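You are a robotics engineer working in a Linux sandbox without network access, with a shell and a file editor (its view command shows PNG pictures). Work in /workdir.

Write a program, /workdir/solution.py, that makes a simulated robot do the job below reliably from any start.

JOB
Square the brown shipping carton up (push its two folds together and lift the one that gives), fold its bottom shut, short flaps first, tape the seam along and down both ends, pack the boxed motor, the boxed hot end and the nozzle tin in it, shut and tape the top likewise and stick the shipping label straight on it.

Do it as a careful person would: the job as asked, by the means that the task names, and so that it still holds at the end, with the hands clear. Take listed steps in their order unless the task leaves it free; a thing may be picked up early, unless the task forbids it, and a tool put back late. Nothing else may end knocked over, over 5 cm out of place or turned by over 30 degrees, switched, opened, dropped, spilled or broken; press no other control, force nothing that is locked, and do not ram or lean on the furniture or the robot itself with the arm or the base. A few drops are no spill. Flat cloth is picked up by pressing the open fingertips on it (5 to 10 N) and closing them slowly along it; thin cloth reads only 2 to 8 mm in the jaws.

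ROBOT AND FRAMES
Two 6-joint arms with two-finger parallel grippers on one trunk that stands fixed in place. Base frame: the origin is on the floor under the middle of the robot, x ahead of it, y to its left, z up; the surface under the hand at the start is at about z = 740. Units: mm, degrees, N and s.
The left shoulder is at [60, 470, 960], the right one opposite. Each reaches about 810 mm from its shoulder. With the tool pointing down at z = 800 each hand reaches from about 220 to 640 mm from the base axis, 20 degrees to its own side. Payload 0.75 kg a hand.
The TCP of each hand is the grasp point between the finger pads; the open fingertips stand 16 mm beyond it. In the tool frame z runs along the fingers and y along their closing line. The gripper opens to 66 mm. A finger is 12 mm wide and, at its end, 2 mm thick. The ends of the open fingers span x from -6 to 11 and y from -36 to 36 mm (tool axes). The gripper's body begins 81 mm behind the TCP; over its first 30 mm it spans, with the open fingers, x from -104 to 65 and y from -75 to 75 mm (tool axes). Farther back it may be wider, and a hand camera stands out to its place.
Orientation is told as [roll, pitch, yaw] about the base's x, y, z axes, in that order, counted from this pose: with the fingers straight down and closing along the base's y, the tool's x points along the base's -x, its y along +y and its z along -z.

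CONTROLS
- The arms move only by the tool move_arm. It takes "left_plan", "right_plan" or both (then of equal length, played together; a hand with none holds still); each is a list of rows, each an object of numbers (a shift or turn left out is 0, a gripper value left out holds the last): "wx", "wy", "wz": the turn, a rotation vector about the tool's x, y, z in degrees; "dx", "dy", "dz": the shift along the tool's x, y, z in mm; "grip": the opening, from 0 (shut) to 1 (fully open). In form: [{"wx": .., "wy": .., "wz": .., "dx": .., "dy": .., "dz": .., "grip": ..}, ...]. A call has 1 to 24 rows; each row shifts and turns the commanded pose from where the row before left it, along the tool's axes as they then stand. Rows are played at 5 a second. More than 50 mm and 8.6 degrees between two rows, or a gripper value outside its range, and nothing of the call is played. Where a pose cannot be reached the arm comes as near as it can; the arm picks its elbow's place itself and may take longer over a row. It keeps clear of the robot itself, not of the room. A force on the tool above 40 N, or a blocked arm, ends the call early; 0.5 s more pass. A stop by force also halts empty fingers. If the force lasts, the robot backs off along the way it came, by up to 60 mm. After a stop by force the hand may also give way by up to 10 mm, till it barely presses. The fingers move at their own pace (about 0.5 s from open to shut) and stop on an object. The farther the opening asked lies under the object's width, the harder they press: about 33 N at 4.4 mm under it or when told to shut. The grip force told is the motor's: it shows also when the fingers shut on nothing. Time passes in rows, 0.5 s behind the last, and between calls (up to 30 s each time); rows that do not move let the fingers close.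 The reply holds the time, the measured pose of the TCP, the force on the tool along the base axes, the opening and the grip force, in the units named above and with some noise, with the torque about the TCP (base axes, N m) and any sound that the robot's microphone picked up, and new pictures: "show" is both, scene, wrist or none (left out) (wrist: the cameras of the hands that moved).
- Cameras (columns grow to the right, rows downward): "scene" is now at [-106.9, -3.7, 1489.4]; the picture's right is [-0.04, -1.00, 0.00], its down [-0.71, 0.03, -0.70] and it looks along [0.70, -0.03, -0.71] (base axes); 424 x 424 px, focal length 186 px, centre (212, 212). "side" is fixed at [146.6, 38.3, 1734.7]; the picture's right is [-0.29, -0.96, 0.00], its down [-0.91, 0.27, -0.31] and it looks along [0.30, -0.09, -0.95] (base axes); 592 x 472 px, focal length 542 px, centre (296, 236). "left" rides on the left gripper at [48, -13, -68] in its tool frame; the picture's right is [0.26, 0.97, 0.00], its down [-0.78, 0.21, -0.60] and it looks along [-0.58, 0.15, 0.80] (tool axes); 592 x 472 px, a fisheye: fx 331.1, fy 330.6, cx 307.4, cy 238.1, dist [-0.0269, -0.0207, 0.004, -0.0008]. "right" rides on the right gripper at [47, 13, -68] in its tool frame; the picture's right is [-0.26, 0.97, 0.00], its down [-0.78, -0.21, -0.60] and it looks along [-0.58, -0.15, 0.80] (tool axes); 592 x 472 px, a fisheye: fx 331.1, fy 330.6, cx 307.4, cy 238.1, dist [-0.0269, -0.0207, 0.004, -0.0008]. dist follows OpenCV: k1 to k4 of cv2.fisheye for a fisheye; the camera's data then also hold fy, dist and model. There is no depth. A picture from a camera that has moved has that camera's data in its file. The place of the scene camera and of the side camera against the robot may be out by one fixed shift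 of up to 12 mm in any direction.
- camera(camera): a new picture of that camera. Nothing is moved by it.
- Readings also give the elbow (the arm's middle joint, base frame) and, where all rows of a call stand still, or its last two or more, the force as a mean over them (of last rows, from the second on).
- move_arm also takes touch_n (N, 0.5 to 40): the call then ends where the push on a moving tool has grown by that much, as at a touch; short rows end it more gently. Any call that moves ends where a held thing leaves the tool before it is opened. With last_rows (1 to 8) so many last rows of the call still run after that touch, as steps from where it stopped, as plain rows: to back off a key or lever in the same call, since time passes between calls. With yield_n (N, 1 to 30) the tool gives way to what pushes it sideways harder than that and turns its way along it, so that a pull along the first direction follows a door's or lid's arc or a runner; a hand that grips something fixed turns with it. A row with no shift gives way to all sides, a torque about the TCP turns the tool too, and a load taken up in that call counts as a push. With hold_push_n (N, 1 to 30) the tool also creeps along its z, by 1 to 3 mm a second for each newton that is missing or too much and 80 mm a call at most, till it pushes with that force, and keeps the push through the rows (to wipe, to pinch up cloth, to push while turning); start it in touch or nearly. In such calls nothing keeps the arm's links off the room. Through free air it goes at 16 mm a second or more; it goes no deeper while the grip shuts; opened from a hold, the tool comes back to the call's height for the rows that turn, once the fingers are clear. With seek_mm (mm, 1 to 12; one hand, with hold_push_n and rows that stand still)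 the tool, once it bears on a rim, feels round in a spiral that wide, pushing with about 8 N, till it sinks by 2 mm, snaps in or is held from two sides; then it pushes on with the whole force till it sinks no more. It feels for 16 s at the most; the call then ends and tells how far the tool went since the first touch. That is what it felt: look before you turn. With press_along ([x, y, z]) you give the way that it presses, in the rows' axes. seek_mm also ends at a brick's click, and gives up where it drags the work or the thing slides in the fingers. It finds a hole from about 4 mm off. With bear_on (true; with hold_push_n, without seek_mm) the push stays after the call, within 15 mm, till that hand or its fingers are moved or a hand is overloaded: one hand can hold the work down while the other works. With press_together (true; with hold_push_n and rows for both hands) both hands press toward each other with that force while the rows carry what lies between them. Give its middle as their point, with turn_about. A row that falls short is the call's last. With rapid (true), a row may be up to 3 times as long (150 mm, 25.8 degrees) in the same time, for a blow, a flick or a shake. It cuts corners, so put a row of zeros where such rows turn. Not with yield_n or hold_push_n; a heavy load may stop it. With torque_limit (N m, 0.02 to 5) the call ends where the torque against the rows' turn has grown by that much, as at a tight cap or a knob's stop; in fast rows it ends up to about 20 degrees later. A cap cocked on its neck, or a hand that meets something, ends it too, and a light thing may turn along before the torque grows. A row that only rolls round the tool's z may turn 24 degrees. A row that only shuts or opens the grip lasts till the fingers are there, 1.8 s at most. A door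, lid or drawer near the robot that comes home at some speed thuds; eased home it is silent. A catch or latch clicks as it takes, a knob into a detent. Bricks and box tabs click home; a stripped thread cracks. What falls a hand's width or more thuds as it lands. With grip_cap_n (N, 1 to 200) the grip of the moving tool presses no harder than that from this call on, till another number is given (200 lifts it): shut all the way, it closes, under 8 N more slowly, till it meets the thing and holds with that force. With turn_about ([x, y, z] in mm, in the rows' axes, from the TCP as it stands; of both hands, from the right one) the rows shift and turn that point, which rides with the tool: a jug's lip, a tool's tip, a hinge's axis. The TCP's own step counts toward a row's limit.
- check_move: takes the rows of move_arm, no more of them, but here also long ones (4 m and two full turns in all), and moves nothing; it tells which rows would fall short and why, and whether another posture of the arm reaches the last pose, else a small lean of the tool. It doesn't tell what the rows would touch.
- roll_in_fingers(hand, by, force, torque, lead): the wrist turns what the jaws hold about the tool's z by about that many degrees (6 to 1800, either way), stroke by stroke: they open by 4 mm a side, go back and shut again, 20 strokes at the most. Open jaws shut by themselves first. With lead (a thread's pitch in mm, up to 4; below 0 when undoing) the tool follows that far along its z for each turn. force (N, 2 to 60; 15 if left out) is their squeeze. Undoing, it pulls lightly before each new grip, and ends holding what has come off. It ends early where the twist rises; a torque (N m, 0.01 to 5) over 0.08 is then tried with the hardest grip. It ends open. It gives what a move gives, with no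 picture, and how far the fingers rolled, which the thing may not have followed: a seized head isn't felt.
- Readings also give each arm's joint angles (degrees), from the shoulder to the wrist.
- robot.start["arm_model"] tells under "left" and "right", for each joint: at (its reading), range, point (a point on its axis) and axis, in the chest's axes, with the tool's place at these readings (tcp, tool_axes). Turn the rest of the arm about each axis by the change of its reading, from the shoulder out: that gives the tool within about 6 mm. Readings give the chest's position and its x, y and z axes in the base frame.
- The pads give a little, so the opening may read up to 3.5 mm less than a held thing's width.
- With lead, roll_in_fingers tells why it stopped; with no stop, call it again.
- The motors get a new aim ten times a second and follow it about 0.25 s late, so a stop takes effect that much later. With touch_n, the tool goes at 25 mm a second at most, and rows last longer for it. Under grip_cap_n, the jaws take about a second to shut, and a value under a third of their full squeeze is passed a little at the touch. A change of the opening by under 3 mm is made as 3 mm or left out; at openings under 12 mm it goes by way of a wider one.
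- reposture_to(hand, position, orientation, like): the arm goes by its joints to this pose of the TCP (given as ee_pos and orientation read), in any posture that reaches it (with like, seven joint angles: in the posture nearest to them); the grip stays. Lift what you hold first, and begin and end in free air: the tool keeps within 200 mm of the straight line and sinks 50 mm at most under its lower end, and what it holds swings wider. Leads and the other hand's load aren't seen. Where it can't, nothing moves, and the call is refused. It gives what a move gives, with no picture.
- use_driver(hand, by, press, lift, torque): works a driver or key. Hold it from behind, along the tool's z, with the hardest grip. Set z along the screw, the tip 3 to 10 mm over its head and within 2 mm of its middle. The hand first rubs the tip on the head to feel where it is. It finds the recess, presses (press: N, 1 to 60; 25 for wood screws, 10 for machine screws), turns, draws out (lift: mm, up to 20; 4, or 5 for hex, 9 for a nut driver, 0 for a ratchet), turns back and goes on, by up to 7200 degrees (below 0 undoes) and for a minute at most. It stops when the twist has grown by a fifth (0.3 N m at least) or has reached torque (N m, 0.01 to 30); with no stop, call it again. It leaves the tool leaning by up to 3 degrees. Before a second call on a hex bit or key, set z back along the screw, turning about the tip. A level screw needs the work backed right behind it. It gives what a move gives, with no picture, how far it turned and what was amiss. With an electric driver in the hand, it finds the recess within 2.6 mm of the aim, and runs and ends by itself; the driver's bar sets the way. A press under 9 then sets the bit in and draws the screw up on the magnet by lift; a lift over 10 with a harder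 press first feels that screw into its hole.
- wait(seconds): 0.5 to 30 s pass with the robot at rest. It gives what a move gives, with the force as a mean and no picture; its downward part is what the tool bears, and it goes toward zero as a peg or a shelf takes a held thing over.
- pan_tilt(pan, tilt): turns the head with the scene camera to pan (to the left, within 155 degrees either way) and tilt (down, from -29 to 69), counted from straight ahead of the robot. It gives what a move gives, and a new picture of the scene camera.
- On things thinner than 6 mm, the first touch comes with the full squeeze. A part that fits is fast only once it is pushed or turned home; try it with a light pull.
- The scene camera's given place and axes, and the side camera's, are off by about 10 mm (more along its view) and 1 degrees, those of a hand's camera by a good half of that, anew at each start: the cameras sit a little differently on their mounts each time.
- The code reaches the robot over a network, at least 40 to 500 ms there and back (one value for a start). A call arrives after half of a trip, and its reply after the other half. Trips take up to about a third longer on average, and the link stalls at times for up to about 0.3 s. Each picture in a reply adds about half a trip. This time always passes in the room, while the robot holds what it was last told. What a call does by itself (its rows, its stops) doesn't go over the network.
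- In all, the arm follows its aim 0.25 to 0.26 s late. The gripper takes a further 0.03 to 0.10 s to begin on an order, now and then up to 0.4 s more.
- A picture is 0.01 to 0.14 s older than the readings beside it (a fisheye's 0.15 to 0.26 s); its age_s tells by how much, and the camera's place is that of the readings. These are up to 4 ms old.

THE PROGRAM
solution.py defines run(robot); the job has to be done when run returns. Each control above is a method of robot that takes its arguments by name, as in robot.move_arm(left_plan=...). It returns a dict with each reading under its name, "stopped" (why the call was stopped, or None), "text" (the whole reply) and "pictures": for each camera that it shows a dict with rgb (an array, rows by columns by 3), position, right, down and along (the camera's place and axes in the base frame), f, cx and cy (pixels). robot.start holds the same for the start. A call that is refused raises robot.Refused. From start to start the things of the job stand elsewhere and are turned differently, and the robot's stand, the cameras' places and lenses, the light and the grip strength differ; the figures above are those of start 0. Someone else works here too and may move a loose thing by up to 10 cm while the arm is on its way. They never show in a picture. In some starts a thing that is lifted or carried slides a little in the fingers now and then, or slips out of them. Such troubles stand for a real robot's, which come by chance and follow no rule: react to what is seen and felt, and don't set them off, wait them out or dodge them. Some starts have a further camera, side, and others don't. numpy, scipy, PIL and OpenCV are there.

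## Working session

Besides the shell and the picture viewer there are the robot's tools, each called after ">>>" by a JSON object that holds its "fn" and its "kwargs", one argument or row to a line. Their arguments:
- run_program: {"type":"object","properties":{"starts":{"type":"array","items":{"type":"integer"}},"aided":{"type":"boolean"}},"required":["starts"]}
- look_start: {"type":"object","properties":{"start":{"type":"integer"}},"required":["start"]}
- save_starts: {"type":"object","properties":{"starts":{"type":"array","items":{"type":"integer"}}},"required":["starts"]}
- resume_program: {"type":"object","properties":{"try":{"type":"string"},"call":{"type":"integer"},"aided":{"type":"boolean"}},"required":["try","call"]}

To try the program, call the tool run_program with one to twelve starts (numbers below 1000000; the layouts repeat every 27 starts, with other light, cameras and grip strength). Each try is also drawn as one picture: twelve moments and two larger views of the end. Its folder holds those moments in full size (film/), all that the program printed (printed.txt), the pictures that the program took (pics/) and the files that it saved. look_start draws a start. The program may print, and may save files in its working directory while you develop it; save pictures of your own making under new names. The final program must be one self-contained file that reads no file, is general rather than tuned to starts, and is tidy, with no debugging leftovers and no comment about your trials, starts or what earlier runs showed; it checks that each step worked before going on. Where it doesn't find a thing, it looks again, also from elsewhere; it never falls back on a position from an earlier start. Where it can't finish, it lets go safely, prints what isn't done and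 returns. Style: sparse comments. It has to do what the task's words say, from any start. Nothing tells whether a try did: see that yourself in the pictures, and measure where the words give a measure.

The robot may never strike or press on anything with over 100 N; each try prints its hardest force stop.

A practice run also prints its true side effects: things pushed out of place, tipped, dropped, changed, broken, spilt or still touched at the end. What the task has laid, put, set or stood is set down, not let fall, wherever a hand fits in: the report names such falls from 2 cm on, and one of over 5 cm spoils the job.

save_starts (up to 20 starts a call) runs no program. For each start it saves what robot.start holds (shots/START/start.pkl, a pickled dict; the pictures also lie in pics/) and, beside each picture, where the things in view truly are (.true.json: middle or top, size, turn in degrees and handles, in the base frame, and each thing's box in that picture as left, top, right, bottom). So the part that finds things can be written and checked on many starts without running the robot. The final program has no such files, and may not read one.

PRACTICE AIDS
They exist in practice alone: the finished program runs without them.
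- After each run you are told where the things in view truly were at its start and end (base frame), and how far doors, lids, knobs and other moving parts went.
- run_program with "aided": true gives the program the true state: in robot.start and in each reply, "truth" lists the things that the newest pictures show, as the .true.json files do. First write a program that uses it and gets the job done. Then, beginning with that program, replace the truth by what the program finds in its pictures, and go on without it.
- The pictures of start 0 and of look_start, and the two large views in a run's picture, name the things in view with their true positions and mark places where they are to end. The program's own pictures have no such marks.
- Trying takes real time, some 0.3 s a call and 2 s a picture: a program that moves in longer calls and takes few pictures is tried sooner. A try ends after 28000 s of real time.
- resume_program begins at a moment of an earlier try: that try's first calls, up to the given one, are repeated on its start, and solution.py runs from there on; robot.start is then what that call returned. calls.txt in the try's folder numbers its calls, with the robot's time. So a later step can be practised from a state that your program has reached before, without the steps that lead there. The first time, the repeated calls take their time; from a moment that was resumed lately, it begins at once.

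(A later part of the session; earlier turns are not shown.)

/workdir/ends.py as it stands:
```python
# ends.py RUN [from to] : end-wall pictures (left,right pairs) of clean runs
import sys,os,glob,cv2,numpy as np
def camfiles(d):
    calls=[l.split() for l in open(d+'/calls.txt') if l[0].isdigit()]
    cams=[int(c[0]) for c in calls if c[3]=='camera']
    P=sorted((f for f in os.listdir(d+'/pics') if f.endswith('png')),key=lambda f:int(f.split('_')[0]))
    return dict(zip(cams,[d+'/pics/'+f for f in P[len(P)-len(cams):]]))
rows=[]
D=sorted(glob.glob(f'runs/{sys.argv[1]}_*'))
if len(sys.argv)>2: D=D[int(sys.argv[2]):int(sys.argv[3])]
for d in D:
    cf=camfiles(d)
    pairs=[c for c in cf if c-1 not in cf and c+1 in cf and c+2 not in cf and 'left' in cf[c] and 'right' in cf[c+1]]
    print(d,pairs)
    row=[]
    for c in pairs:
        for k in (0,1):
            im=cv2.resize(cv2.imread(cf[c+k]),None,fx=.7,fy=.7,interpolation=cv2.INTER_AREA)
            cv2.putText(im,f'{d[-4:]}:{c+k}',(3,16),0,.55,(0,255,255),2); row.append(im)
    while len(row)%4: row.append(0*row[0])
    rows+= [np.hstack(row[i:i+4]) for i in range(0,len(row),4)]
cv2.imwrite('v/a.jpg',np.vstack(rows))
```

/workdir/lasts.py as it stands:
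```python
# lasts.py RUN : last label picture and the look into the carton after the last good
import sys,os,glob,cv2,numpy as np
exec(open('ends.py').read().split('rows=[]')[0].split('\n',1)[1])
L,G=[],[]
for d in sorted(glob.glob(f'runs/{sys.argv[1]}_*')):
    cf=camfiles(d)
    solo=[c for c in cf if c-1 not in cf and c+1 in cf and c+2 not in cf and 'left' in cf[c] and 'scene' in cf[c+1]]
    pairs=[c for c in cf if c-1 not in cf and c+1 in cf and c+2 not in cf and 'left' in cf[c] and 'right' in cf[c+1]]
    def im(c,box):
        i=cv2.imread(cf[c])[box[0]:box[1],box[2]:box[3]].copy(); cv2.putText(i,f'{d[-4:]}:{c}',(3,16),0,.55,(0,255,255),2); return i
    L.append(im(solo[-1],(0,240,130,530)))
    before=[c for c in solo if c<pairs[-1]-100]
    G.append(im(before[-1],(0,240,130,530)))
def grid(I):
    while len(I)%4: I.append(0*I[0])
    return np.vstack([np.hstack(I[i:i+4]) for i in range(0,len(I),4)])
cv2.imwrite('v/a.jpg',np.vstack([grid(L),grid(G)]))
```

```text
truly, at the end (base frame, mm): brown shipping carton middle [464.0, 22.0, 792.0], turned -86.0 degrees; boxed motor middle [346.0, 8.0, 766.0], turned -83.0 degrees; brown shipping carton inside top [387.0, 16.0, 748.0], turned -86.0 degrees; boxed hot end middle [428.0, 7.0, 762.0], turned -85.0 degrees; nozzle tin middle [382.0, 80.0, 759.0], turned -100.0 degrees; shipping label middle [385.0, -45.0, 845.0], turned -88.0 degrees; label feeder middle [443.0, -442.0, 791.0], turned -90.0 degrees; packing tool board middle [482.0, -374.0, 747.0], turned -90.0 degrees; red tape gun middle [483.0, -283.0, 783.0], turned 1.0 degrees; order board middle [484.0, 356.0, 747.0], turned -93.0 degrees; brown shipping carton left wall middle [380.0, 125.0, 792.0], turned to 87.4 degrees (shut 90.0, open 0.0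); brown shipping carton left top flap middle [384.0, 87.0, 839.0], turned to 90.0 degrees (shut 90.0, open 0.0); brown shipping carton right wall middle [395.0, -98.0, 792.0], turned to 87.4 degrees (shut 90.0, open 0.0); brown shipping carton right top flap middle [391.0, -60.0, 839.0], turned to 90.0 degrees (shut 90.0, open 0.0); grey work t-shirt middle [522.0, 632.0, 784.0], its own corners (two of the hem, then the upper outer ends) [[428.0, 624.0, 743.0], [532.0, 651.0, 742.0], [441.0, 504.0, 752.0], [453.0, 692.0, 741.0]], the middle of its top edge [632.0, 600.0, 745.0], 12% lying open
truly, parts that move: brown shipping carton back bottom flap turns from 90 (shut) to 0 (open) degrees: 0 at the start, -21.6 to 90.3 on the way, 90 at the end; brown shipping carton front bottom flap turns from 90 (shut) to 0 (open) degrees: 0 at the start, -2.5 to 90.3 on the way, 90 at the end; brown shipping carton left bottom flap turns from 90 (shut) to 0 (open) degrees: 0 at the start, -1.2 to 155.3 on the way, 89.7 at the end; brown shipping carton back wall turns from 90 (shut) to 0 (open) degrees: 178 at the start, 45 to 178 on the way, 92.6 at the end; brown shipping carton left wall turns from 90 (shut) to 0 (open) degrees: 2 at the start, 2 to 135 on the way, 87.4 at the end; brown shipping carton back top flap turns from 90 (shut) to 0 (open) degrees: 0 at the start, -58.8 to 90.4 on the way, 90.2 at the end; brown shipping carton front top flap turns from 90 (shut) to 0 (open) degrees: 0 at the start, -57.7 to 90.4 on the way, 90.3 at the end; brown shipping carton left top flap turns from 90 (shut) to 0 (open) degrees: 0 at the start, -1.3 to 151.6 on the way, 90 at the end
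The carton is packed, taped and labelled.

start 3029: the program ran to its end; ended at 1355 s after 595 calls; force stops 0; side effects: none; picture: runs/118_start3029/film.png
truly, at the start (base frame, mm): brown shipping carton middle [467.0, 58.0, 742.0], turned -102.0 degrees; boxed motor middle [531.0, 355.0, 775.0], turned -70.0 degrees; brown shipping carton inside top [424.0, 67.0, 818.0], turned -102.0 degrees; boxed hot end middle [442.0, 332.0, 769.0], turned -79.0 degrees; nozzle tin middle [356.0, 305.0, 766.0], turned -75.0 degrees; shipping label middle [424.0, -455.0, 829.0], turned -88.0 degrees; brown shipping carton back bottom flap middle [349.0, -71.0, 751.0], turned to 0.0 degrees (shut 90.0, open 0.0); brown shipping carton back wall middle [436.0, -89.0, 751.0], turned to 178.0 degrees (shut 90.0, open 0.0); brown shipping carton front bottom flap middle [380.0, 76.0, 742.0], turned to 0.0 degrees (shut 90.0, open 0.0); brown shipping carton back top flap middle [523.0, -107.0, 751.0], turned to 0.0 degrees (shut 90.0, open 0.0); brown shipping carton left bottom flap middle [391.0, 110.0, 748.0], turned to 0.0 degrees (shut 90.0, open 0.0); order board middle [444.0, 332.0, 747.0], turned -75.0 degrees; brown shipping carton left wall middle [474.0, 92.0, 748.0], turned to 2.0 degrees (shut 90.0, open 0.0); brown shipping carton front top flap middle [554.0, 39.0, 742.0], turned to 0.0 degrees (shut 90.0, open 0.0); red tape gun middle [480.0, -303.0, 783.0], turned 4.0 degrees; brown shipping carton left top flap middle [558.0, 74.0, 748.0], turned to 0.0 degrees (shut 90.0, open 0.0)
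truly, at the end (base frame, mm): brown shipping carton middle [476.0, 21.0, 792.0], turned -89.0 degrees; boxed motor middle [358.0, 15.0, 766.0], turned -87.0 degrees; boxed hot end middle [440.0, 11.0, 762.0], turned -90.0 degrees; nozzle tin middle [400.0, 83.0, 759.0], turned -83.0 degrees; shipping label middle [393.0, -35.0, 845.0], turned -93.0 degrees; label feeder middle [450.0, -454.0, 791.0], turned -88.0 degrees; order board middle [444.0, 332.0, 747.0], turned -75.0 degrees; red tape gun middle [479.0, -287.0, 783.0], turned 4.0 degrees; packing tool board middle [486.0, -384.0, 747.0], turned -88.0 degrees; brown shipping carton left wall middle [398.0, 129.0, 792.0], turned to 87.4 degrees (shut 90.0, open 0.0); brown shipping carton left top flap middle [400.0, 91.0, 839.0], turned to 90.0 degrees (shut 90.0, open 0.0); grey work t-shirt middle [522.0, 632.0, 784.0], its own corners (two of the hem, then the upper outer ends) [[428.0, 624.0, 743.0], [532.0, 651.0, 742.0], [441.0, 504.0, 752.0], [453.0, 692.0, 741.0]], the middle of its top edge [632.0, 600.0, 745.0], 12% lying open; brown shipping carton right wall middle [401.0, -95.0, 792.0], turned to 87.4 degrees (shut 90.0, open 0.0); brown shipping carton right top flap middle [399.0, -57.0, 839.0], turned to 90.0 degrees (shut 90.0, open 0.0); brown shipping carton back top flap middle [361.0, 13.0, 843.0], turned to 90.2 degrees (shut 90.0, open 0.0); brown shipping carton left bottom flap middle [400.0, 91.0, 745.0], turned to 89.7 degrees (shut 90.0, open 0.0)
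truly, parts that move: brown shipping carton back bottom flap turns from 90 (shut) to 0 (open) degrees: 0 at the start, -22.9 to 90.4 on the way, 90 at the end; brown shipping carton back wall turns from 90 (shut) to 0 (open) degrees: 178 at the start, 45 to 178 on the way, 92.6 at the end; brown shipping carton front bottom flap turns from 90 (shut) to 0 (open) degrees: 0 at the start, -2.6 to 90.4 on the way, 90 at the end; brown shipping carton back top flap turns from 90 (shut) to 0 (open) degrees: 0 at the start, -57.3 to 90.3 on the way, 90.2 at the end; brown shipping carton left bottom flap turns from 90 (shut) to 0 (open) degrees: 0 at the start, -0.6 to 155.9 on the way, 89.7 at the end; brown shipping carton left wall turns from 90 (shut) to 0 (open) degrees: 2 at the start, 2 to 135 on the way, 87.4 at the end; brown shipping carton front top flap turns from 90 (shut) to 0 (open) degrees: 0 at the start, -58.3 to 90.4 on the way, 90.3 at the end; brown shipping carton left top flap turns from 90 (shut) to 0 (open) degrees: 0 at the start, -1.3 to 152.3 on the way, 90 at the end
The carton is packed, taped and labelled.

start 3030: the program ran to its end; ended at 1376 s after 604 calls; force stops 0; side effects: none; picture: runs/118_start3030/film.png
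truly, at the start (base frame, mm): brown shipping carton middle [413.0, 93.0, 742.0], turned -85.0 degrees; boxed motor middle [518.0, 357.0, 775.0], turned -86.0 degrees; brown shipping carton inside top [369.0, 89.0, 818.0], turned -85.0 degrees; boxed hot end middle [426.0, 358.0, 769.0], turned -95.0 degrees; nozzle tin middle [336.0, 355.0, 766.0], turned -91.0 degrees; shipping label middle [391.0, -400.0, 829.0], turned -92.0 degrees; brown shipping carton back bottom flap middle [337.0, -64.0, 751.0], turned to 0.0 degrees (shut 90.0, open 0.0); brown shipping carton back wall middle [426.0, -56.0, 751.0], turned to 178.0 degrees (shut 90.0, open 0.0); brown shipping carton front bottom flap middle [325.0, 86.0, 742.0], turned to 0.0 degrees (shut 90.0, open 0.0); brown shipping carton back top flap middle [514.0, -49.0, 751.0], turned to 0.0 degrees (shut 90.0, open 0.0); order board middle [428.0, 358.0, 747.0], turned -91.0 degrees; brown shipping carton left bottom flap middle [326.0, 121.0, 748.0], turned to 0.0 degrees (shut 90.0, open 0.0); brown shipping carton left wall middle [410.0, 128.0, 748.0], turned to 2.0 degrees (shut 90.0, open 0.0); red tape gun middle [459.0, -253.0, 783.0], turned 0.0 degrees; brown shipping carton front top flap middle [502.0, 100.0, 742.0], turned to 0.0 degrees (shut 90.0, open 0.0); brown shipping carton left top flap middle [495.0, 135.0, 748.0], turned to 0.0 degrees (shut 90.0, open 0.0)
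truly, at the end (base frame, mm): brown shipping carton middle [474.0, 16.0, 792.0], turned -88.0 degrees; boxed motor middle [353.0, 7.0, 766.0], turned -86.0 degrees; brown shipping carton inside top [397.0, 13.0, 748.0], turned -88.0 degrees; boxed hot end middle [437.0, 6.0, 762.0], turned -88.0 degrees; nozzle tin middle [394.0, 75.0, 759.0], turned -99.0 degrees; shipping label middle [397.0, -48.0, 845.0], turned -89.0 degrees; label feeder middle [417.0, -401.0, 791.0], turned -92.0 degrees; order board middle [428.0, 358.0, 747.0], turned -91.0 degrees; packing tool board middle [458.0, -334.0, 747.0], turned -92.0 degrees; red tape gun middle [458.0, -242.0, 783.0], turned -2.0 degrees; brown shipping carton left wall middle [393.0, 122.0, 792.0], turned to 87.4 degrees (shut 90.0, open 0.0); brown shipping carton left top flap middle [396.0, 84.0, 839.0], turned to 90.0 degrees (shut 90.0, open 0.0); grey work t-shirt middle [522.0, 632.0, 784.0], its own corners (two of the hem, then the upper outer ends) [[428.0, 624.0, 743.0], [532.0, 651.0, 742.0], [441.0, 504.0, 752.0], [453.0, 692.0, 741.0]], the middle of its top edge [632.0, 600.0, 745.0], 12% lying open; brown shipping carton right wall middle [401.0, -102.0, 792.0], turned to 87.4 degrees (shut 90.0, open 0.0); brown shipping carton right top flap middle [398.0, -63.0, 839.0], turned to 90.0 degrees (shut 90.0, open 0.0)
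truly, parts that move: brown shipping carton back bottom flap turns from 90 (shut) to 0 (open) degrees: 0 at the start, -25.2 to 90.4 on the way, 90 at the end; brown shipping carton back wall turns from 90 (shut) to 0 (open) degrees: 178 at the start, 45 to 178 on the way, 92.6 at the end; brown shipping carton front bottom flap turns from 90 (shut) to 0 (open) degrees: 0 at the start, -3.4 to 90.3 on the way, 90 at the end; brown shipping carton back top flap turns from 90 (shut) to 0 (open) degrees: 0 at the start, -57.8 to 90.3 on the way, 90.2 at the end; brown shipping carton left bottom flap turns from 90 (shut) to 0 (open) degrees: 0 at the start, -1.6 to 155.9 on the way, 89.7 at the end; brown shipping carton left wall turns from 90 (shut) to 0 (open) degrees: 2 at the start, 2 to 135 on the way, 87.4 at the end; brown shipping carton front top flap turns from 90 (shut) to 0 (open) degrees: 0 at the start, -61.1 to 90.4 on the way, 90.3 at the end; brown shipping carton left top flap turns from 90 (shut) to 0 (open) degrees: 0 at the start, -0.3 to 152.2 on the way, 90 at the end
The carton is packed, taped and labelled.

start 3031: the program ran to its end; ended at 1426 s after 626 calls; force stops 1, the hardest at 40 N; side effects: none; picture: runs/118_start3031/film.png
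truly, at the start (base frame, mm): brown shipping carton middle [419.0, 55.0, 742.0], turned -91.0 degrees; boxed motor middle [518.0, 331.0, 775.0], turned -95.0 degrees; brown shipping carton inside top [374.0, 55.0, 818.0], turned -91.0 degrees; boxed hot end middle [427.0, 346.0, 769.0], turned -104.0 degrees; nozzle tin middle [337.0, 357.0, 766.0], turned -100.0 degrees; shipping label middle [442.0, -424.0, 829.0], turned -84.0 degrees; brown shipping carton back bottom flap middle [329.0, -94.0, 751.0], turned to 0.0 degrees (shut 90.0, open 0.0); brown shipping carton back wall middle [417.0, -95.0, 751.0], turned to 178.0 degrees (shut 90.0, open 0.0); brown shipping carton front bottom flap middle [330.0, 55.0, 742.0], turned to 0.0 degrees (shut 90.0, open 0.0); brown shipping carton left bottom flap middle [334.0, 90.0, 748.0], turned to 0.0 degrees (shut 90.0, open 0.0); brown shipping carton left wall middle [419.0, 90.0, 748.0], turned to 2.0 degrees (shut 90.0, open 0.0); brown shipping carton back top flap middle [506.0, -96.0, 751.0], turned to 0.0 degrees (shut 90.0, open 0.0); brown shipping carton front top flap middle [508.0, 54.0, 742.0], turned to 0.0 degrees (shut 90.0, open 0.0); brown shipping carton left top flap middle [504.0, 89.0, 748.0], turned to 0.0 degrees (shut 90.0, open 0.0); order board middle [429.0, 346.0, 747.0], turned -100.0 degrees; red tape gun middle [490.0, -269.0, 783.0], turned 8.0 degrees
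truly, at the end (base frame, mm): brown shipping carton middle [475.0, 20.0, 792.0], turned -88.0 degrees; boxed motor middle [357.0, 12.0, 766.0], turned -88.0 degrees; brown shipping carton inside top [398.0, 18.0, 748.0], turned -88.0 degrees; boxed hot end middle [439.0, 12.0, 762.0], turned -86.0 degrees; nozzle tin middle [398.0, 86.0, 759.0], turned -108.0 degrees; shipping label middle [395.0, -36.0, 845.0], turned -88.0 degrees; label feeder middle [468.0, -421.0, 791.0], turned -84.0 degrees; order board middle [429.0, 346.0, 747.0], turned -100.0 degrees; packing tool board middle [500.0, -350.0, 747.0], turned -84.0 degrees; red tape gun middle [486.0, -254.0, 783.0], turned 8.0 degrees; brown shipping carton left wall middle [395.0, 127.0, 792.0], turned to 87.4 degrees (shut 90.0, open 0.0); brown shipping carton left top flap middle [398.0, 89.0, 839.0], turned to 89.9 degrees (shut 90.0, open 0.0); grey work t-shirt middle [522.0, 632.0, 784.0], its own corners (two of the hem, then the upper outer ends) [[428.0, 624.0, 743.0], [532.0, 651.0, 742.0], [441.0, 504.0, 752.0], [453.0, 692.0, 741.0]], the middle of its top edge [632.0, 600.0, 745.0], 12% lying open; brown shipping carton right wall middle [401.0, -97.0, 792.0], turned to 87.4 degrees (shut 90.0, open 0.0); brown shipping carton right top flap middle [399.0, -59.0, 839.0], turned to 89.9 degrees (shut 90.0, open 0.0)
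truly, parts that move: brown shipping carton back bottom flap turns from 90 (shut) to 0 (open) degrees: 0 at the start, -22.8 to 90.4 on the way, 90 at the end; brown shipping carton back wall turns from 90 (shut) to 0 (open) degrees: 178 at the start, 45 to 178 on the way, 92.6 at the end; brown shipping carton front bottom flap turns from 90 (shut) to 0 (open) degrees: 0 at the start, -3.9 to 90.3 on the way, 90 at the end; brown shipping carton left bottom flap turns from 90 (shut) to 0 (open) degrees: 0 at the start, -1 to 155.6 on the way, 89.7 at the end; brown shipping carton left wall turns from 90 (shut) to 0 (open) degrees: 2 at the start, 2 to 135 on the way, 87.4 at the end; brown shipping carton back top flap turns from 90 (shut) to 0 (open) degrees: 0 at the start, -57.8 to 90.3 on the way, 90.2 at the end; brown shipping carton front top flap turns from 90 (shut) to 0 (open) degrees: 0 at the start, -61.5 to 90.4 on the way, 90.2 at the end; brown shipping carton left top flap turns from 90 (shut) to 0 (open) degrees: 0 at the start, -0.6 to 151.5 on the way, 89.9 at the end
The carton is packed, taped and labelled.

start 3032: the program ran to its end; ended at 1347 s after 588 calls; force stops 0; side effects: none; picture: runs/118_start3032/film.png
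truly, at the start (base frame, mm): brown shipping carton middle [424.0, 63.0, 742.0], turned -89.0 degrees; boxed motor middle [571.0, 329.0, 775.0], turned -93.0 degrees; brown shipping carton inside top [379.0, 62.0, 818.0], turned -89.0 degrees; boxed hot end middle [480.0, 343.0, 769.0], turned -102.0 degrees; nozzle tin middle [390.0, 352.0, 766.0], turned -98.0 degrees; shipping label middle [432.0, -454.0, 829.0], turned -81.0 degrees; order board middle [482.0, 342.0, 747.0], turned -98.0 degrees; brown shipping carton back bottom flap middle [337.0, -89.0, 751.0], turned to 0.0 degrees (shut 90.0, open 0.0); brown shipping carton back wall middle [426.0, -87.0, 751.0], turned to 178.0 degrees (shut 90.0, open 0.0); brown shipping carton front bottom flap middle [335.0, 61.0, 742.0], turned to 0.0 degrees (shut 90.0, open 0.0); brown shipping carton back top flap middle [515.0, -86.0, 751.0], turned to 0.0 degrees (shut 90.0, open 0.0); brown shipping carton left bottom flap middle [338.0, 96.0, 748.0], turned to 0.0 degrees (shut 90.0, open 0.0); brown shipping carton left wall middle [423.0, 98.0, 748.0], turned to 2.0 degrees (shut 90.0, open 0.0); red tape gun middle [471.0, -297.0, 783.0], turned 11.0 degrees; brown shipping carton front top flap middle [513.0, 64.0, 742.0], turned to 0.0 degrees (shut 90.0, open 0.0); brown shipping carton left top flap middle [508.0, 99.0, 748.0], turned to 0.0 degrees (shut 90.0, open 0.0)
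truly, at the end (base frame, mm): brown shipping carton middle [474.0, 21.0, 792.0], turned -87.0 degrees; boxed motor middle [353.0, 9.0, 766.0], turned -84.0 degrees; brown shipping carton inside top [397.0, 17.0, 748.0], turned -87.0 degrees; boxed hot end middle [437.0, 9.0, 762.0], turned -87.0 degrees; nozzle tin middle [393.0, 85.0, 759.0], turned -106.0 degrees; shipping label middle [402.0, -44.0, 845.0], turned -88.0 degrees; label feeder middle [458.0, -450.0, 791.0], turned -81.0 degrees; red tape gun middle [471.0, -284.0, 783.0], turned 10.0 degrees; packing tool board middle [486.0, -377.0, 747.0], turned -81.0 degrees; order board middle [482.0, 342.0, 747.0], turned -98.0 degrees; brown shipping carton left wall middle [391.0, 125.0, 792.0], turned to 87.4 degrees (shut 90.0, open 0.0); brown shipping carton left top flap middle [395.0, 87.0, 839.0], turned to 90.0 degrees (shut 90.0, open 0.0); grey work t-shirt middle [522.0, 632.0, 784.0], its own corners (two of the hem, then the upper outer ends) [[428.0, 624.0, 743.0], [532.0, 651.0, 742.0], [441.0, 504.0, 752.0], [453.0, 692.0, 741.0]], the middle of its top edge [632.0, 600.0, 745.0], 12% lying open; brown shipping carton right wall middle [404.0, -98.0, 792.0], turned to 87.4 degrees (shut 90.0, open 0.0); brown shipping carton right top flap middle [400.0, -60.0, 839.0], turned to 90.0 degrees (shut 90.0, open 0.0)
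truly, parts that move: brown shipping carton back bottom flap turns from 90 (shut) to 0 (open) degrees: 0 at the start, -23.7 to 90.4 on the way, 90 at the end; brown shipping carton back wall turns from 90 (shut) to 0 (open) degrees: 178 at the start, 45 to 178 on the way, 92.6 at the end; brown shipping carton front bottom flap turns from 90 (shut) to 0 (open) degrees: 0 at the start, -2.9 to 90.3 on the way, 90 at the end; brown shipping carton back top flap turns from 90 (shut) to 0 (open) degrees: 0 at the start, -58.5 to 90.4 on the way, 90.2 at the end; brown shipping carton left bottom flap turns from 90 (shut) to 0 (open) degrees: 0 at the start, -0.3 to 155.7 on the way, 89.7 at the end; brown shipping carton left wall turns from 90 (shut) to 0 (open) degrees: 2 at the start, 2 to 135 on the way, 87.4 at the end; brown shipping carton front top flap turns from 90 (shut) to 0 (open) degrees: 0 at the start, -61.5 to 90.4 on the way, 90.3 at the end; brown shipping carton left top flap turns from 90 (shut) to 0 (open) degrees: 0 at the start, -1.3 to 152.2 on the way, 90 at the end
The carton is packed, taped and labelled.

start 3033: the program ran to its end; ended at 1478 s after 663 calls; force stops 0; side effects: none; picture: runs/118_start3033/film.png
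truly, at the start (base frame, mm): boxed motor middle [547.0, 327.0, 775.0], turned -80.0 degrees; brown shipping carton inside top [384.0, 54.0, 818.0], turned -85.0 degrees; boxed hot end middle [456.0, 318.0, 769.0], turned -89.0 degrees; nozzle tin middle [366.0, 306.0, 766.0], turned -85.0 degrees; shipping label middle [407.0, -447.0, 829.0], turned -92.0 degrees; brown shipping carton back bottom flap middle [354.0, -99.0, 751.0], turned to 0.0 degrees (shut 90.0, open 0.0); brown shipping carton left bottom flap middle [341.0, 86.0, 748.0], turned to 0.0 degrees (shut 90.0, open 0.0); brown shipping carton front bottom flap middle [340.0, 50.0, 742.0], turned to 0.0 degrees (shut 90.0, open 0.0); brown shipping carton back wall middle [442.0, -91.0, 751.0], turned to 178.0 degrees (shut 90.0, open 0.0); brown shipping carton left wall middle [425.0, 94.0, 748.0], turned to 2.0 degrees (shut 90.0, open 0.0); order board middle [458.0, 318.0, 747.0], turned -85.0 degrees; brown shipping carton left top flap middle [510.0, 101.0, 748.0], turned to 0.0 degrees (shut 90.0, open 0.0); brown shipping carton back top flap middle [531.0, -82.0, 751.0], turned to 0.0 degrees (shut 90.0, open 0.0); brown shipping carton front top flap middle [517.0, 67.0, 742.0], turned to 0.0 degrees (shut 90.0, open 0.0); red tape gun middle [473.0, -300.0, 783.0], turned 0.0 degrees
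truly, at the end (base frame, mm): brown shipping carton middle [472.0, 22.0, 792.0], turned -88.0 degrees; boxed motor middle [353.0, 12.0, 766.0], turned -87.0 degrees; brown shipping carton inside top [395.0, 19.0, 748.0], turned -88.0 degrees; boxed hot end middle [436.0, 12.0, 762.0], turned -87.0 degrees; nozzle tin middle [393.0, 85.0, 759.0], turned -96.0 degrees; shipping label middle [391.0, -38.0, 845.0], turned -87.0 degrees; label feeder middle [433.0, -448.0, 791.0], turned -92.0 degrees; packing tool board middle [474.0, -381.0, 747.0], turned -92.0 degrees; red tape gun middle [469.0, -284.0, 783.0], turned 1.0 degrees; order board middle [458.0, 318.0, 747.0], turned -85.0 degrees; brown shipping carton left wall middle [390.0, 127.0, 792.0], turned to 87.5 degrees (shut 90.0, open 0.0); brown shipping carton left top flap middle [394.0, 89.0, 839.0], turned to 90.0 degrees (shut 90.0, open 0.0); brown shipping carton right wall middle [400.0, -96.0, 792.0], turned to 87.5 degrees (shut 90.0, open 0.0); brown shipping carton right top flap middle [397.0, -58.0, 839.0], turned to 90.0 degrees (shut 90.0, open 0.0); grey work t-shirt middle [522.0, 633.0, 784.0], its own corners (two of the hem, then the upper outer ends) [[428.0, 625.0, 743.0], [532.0, 651.0, 742.0], [441.0, 504.0, 752.0], [453.0, 692.0, 741.0]], the middle of its top edge [632.0, 601.0, 745.0], 12% lying open; brown shipping carton back top flap middle [357.0, 11.0, 843.0], turned to 90.2 degrees (shut 90.0, open 0.0)
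truly, parts that move: brown shipping carton back bottom flap turns from 90 (shut) to 0 (open) degrees: 0 at the start, -22.6 to 90.3 on the way, 90 at the end; brown shipping carton left bottom flap turns from 90 (shut) to 0 (open) degrees: 0 at the start, -1 to 155.5 on the way, 89.7 at the end; brown shipping carton front bottom flap turns from 90 (shut) to 0 (open) degrees: 0 at the start, -2.5 to 90.3 on the way, 90 at the end; brown shipping carton back wall turns from 90 (shut) to 0 (open) degrees: 178 at the start, 45 to 178 on the way, 92.5 at the end; brown shipping carton left wall turns from 90 (shut) to 0 (open) degrees: 2 at the start, 2 to 135 on the way, 87.5 at the end; brown shipping carton left top flap turns from 90 (shut) to 0 (open) degrees: 0 at the start, -1.3 to 152.2 on the way, 90 at the end; brown shipping carton back top flap turns from 90 (shut) to 0 (open) degrees: 0 at the start, -60.7 to 90.3 on the way, 90.2 at the end; brown shipping carton front top flap turns from 90 (shut) to 0 (open) degrees: 0 at the start, -59.8 to 90.4 on the way, 90.3 at the end
The carton is packed, taped and labelled.

start 3034: the program ran to its end; ended at 1300 s after 582 calls; force stops 0; side effects: none; picture: runs/118_start3034/film.png
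truly, at the start (base frame, mm): brown shipping carton middle [430.0, 92.0, 742.0], turned -75.0 degrees; boxed motor middle [515.0, 351.0, 775.0], turned -80.0 degrees; brown shipping carton inside top [387.0, 80.0, 818.0], turned -75.0 degrees; boxed hot end middle [424.0, 343.0, 769.0], turned -89.0 degrees; nozzle tin middle [334.0, 331.0, 766.0], turned -85.0 degrees; shipping label middle [419.0, -400.0, 829.0], turned -96.0 degrees; brown shipping carton back bottom flap middle [384.0, -76.0, 751.0], turned to 0.0 degrees (shut 90.0, open 0.0); brown shipping carton back wall middle [469.0, -53.0, 751.0], turned to 178.0 degrees (shut 90.0, open 0.0); brown shipping carton front bottom flap middle [344.0, 68.0, 742.0], turned to 0.0 degrees (shut 90.0, open 0.0); brown shipping carton left bottom flap middle [339.0, 103.0, 748.0], turned to 0.0 degrees (shut 90.0, open 0.0); brown shipping carton left wall middle [420.0, 126.0, 748.0], turned to 2.0 degrees (shut 90.0, open 0.0); brown shipping carton back top flap middle [555.0, -29.0, 751.0], turned to 0.0 degrees (shut 90.0, open 0.0); order board middle [426.0, 343.0, 747.0], turned -85.0 degrees; red tape gun middle [497.0, -259.0, 783.0], turned -4.0 degrees; brown shipping carton front top flap middle [515.0, 115.0, 742.0], turned to 0.0 degrees (shut 90.0, open 0.0); brown shipping carton left top flap middle [502.0, 148.0, 748.0], turned to 0.0 degrees (shut 90.0, open 0.0)
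truly, at the end (base frame, mm): brown shipping carton middle [472.0, 14.0, 792.0], turned -88.0 degrees; boxed motor middle [353.0, 6.0, 766.0], turned -86.0 degrees; boxed hot end middle [435.0, 3.0, 762.0], turned -88.0 degrees; nozzle tin middle [395.0, 78.0, 759.0], turned -92.0 degrees; shipping label middle [397.0, -47.0, 845.0], turned -90.0 degrees; label feeder middle [445.0, -403.0, 791.0], turned -96.0 degrees; order board middle [426.0, 343.0, 747.0], turned -85.0 degrees; packing tool board middle [491.0, -339.0, 747.0], turned -96.0 degrees; red tape gun middle [498.0, -242.0, 783.0], turned -5.0 degrees; brown shipping carton left wall middle [391.0, 120.0, 792.0], turned to 87.4 degrees (shut 90.0, open 0.0); brown shipping carton left top flap middle [394.0, 82.0, 839.0], turned to 90.0 degrees (shut 90.0, open 0.0); brown shipping carton right wall middle [398.0, -103.0, 792.0], turned to 87.4 degrees (shut 90.0, open 0.0); grey work t-shirt middle [522.0, 633.0, 784.0], its own corners (two of the hem, then the upper outer ends) [[428.0, 625.0, 743.0], [532.0, 651.0, 742.0], [441.0, 504.0, 752.0], [453.0, 692.0, 741.0]], the middle of its top edge [632.0, 601.0, 745.0], 12% lying open; brown shipping carton right top flap middle [396.0, -65.0, 839.0], turned to 90.0 degrees (shut 90.0, open 0.0)
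truly, parts that move: brown shipping carton back bottom flap turns from 90 (shut) to 0 (open) degrees: 0 at the start, -24.9 to 90.4 on the way, 90 at the end; brown shipping carton back wall turns from 90 (shut) to 0 (open) degrees: 178 at the start, 45 to 178 on the way, 92.6 at the end; brown shipping carton front bottom flap turns from 90 (shut) to 0 (open) degrees: 0 at the start, -2.8 to 90.3 on the way, 90 at the end; brown shipping carton left bottom flap turns from 90 (shut) to 0 (open) degrees: 0 at the start, -1.1 to 155.1 on the way, 89.7 at the end; brown shipping carton left wall turns from 90 (shut) to 0 (open) degrees: 2 at the start, 2 to 135 on the way, 87.4 at the end; brown shipping carton back top flap turns from 90 (shut) to 0 (open) degrees: 0 at the start, -58.9 to 90.3 on the way, 90.2 at the end; brown shipping carton front top flap turns from 90 (shut) to 0 (open) degrees: 0 at the start, -62.6 to 90.4 on the way, 90.3 at the end; brown shipping carton left top flap turns from 90 (shut) to 0 (open) degrees: 0 at the start, -1.5 to 151.6 on the way, 90 at the end
The carton is packed, taped and labelled.
```

```bash
cd /workdir; ./py ends.py 118 0 12; for k in 0 1 2; do ./py ends.py 118 $((4*k)) $((4*k+4)) >/dev/null; cp v/a.jpg v/e$k.jpg; done; ./py lasts.py 118; grep -v "move_arm$\|camera$\|reposture_to$" runs/118_*/calls.txt | cut -c1-200 | head -20
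```

```text
runs/118_start3023 [285, 622]
runs/118_start3024 [242, 525]
runs/118_start3025 [234, 547]
runs/118_start3026 [228, 515]
runs/118_start3027 [237, 555]
runs/118_start3028 [222, 287, 568]
runs/118_start3029 [233, 512]
runs/118_start3030 [232, 526]
runs/118_start3031 [213, 544]
runs/118_start3032 [230, 511]
runs/118_start3033 [220, 294, 585]
runs/118_start3034 [219, 505]
```

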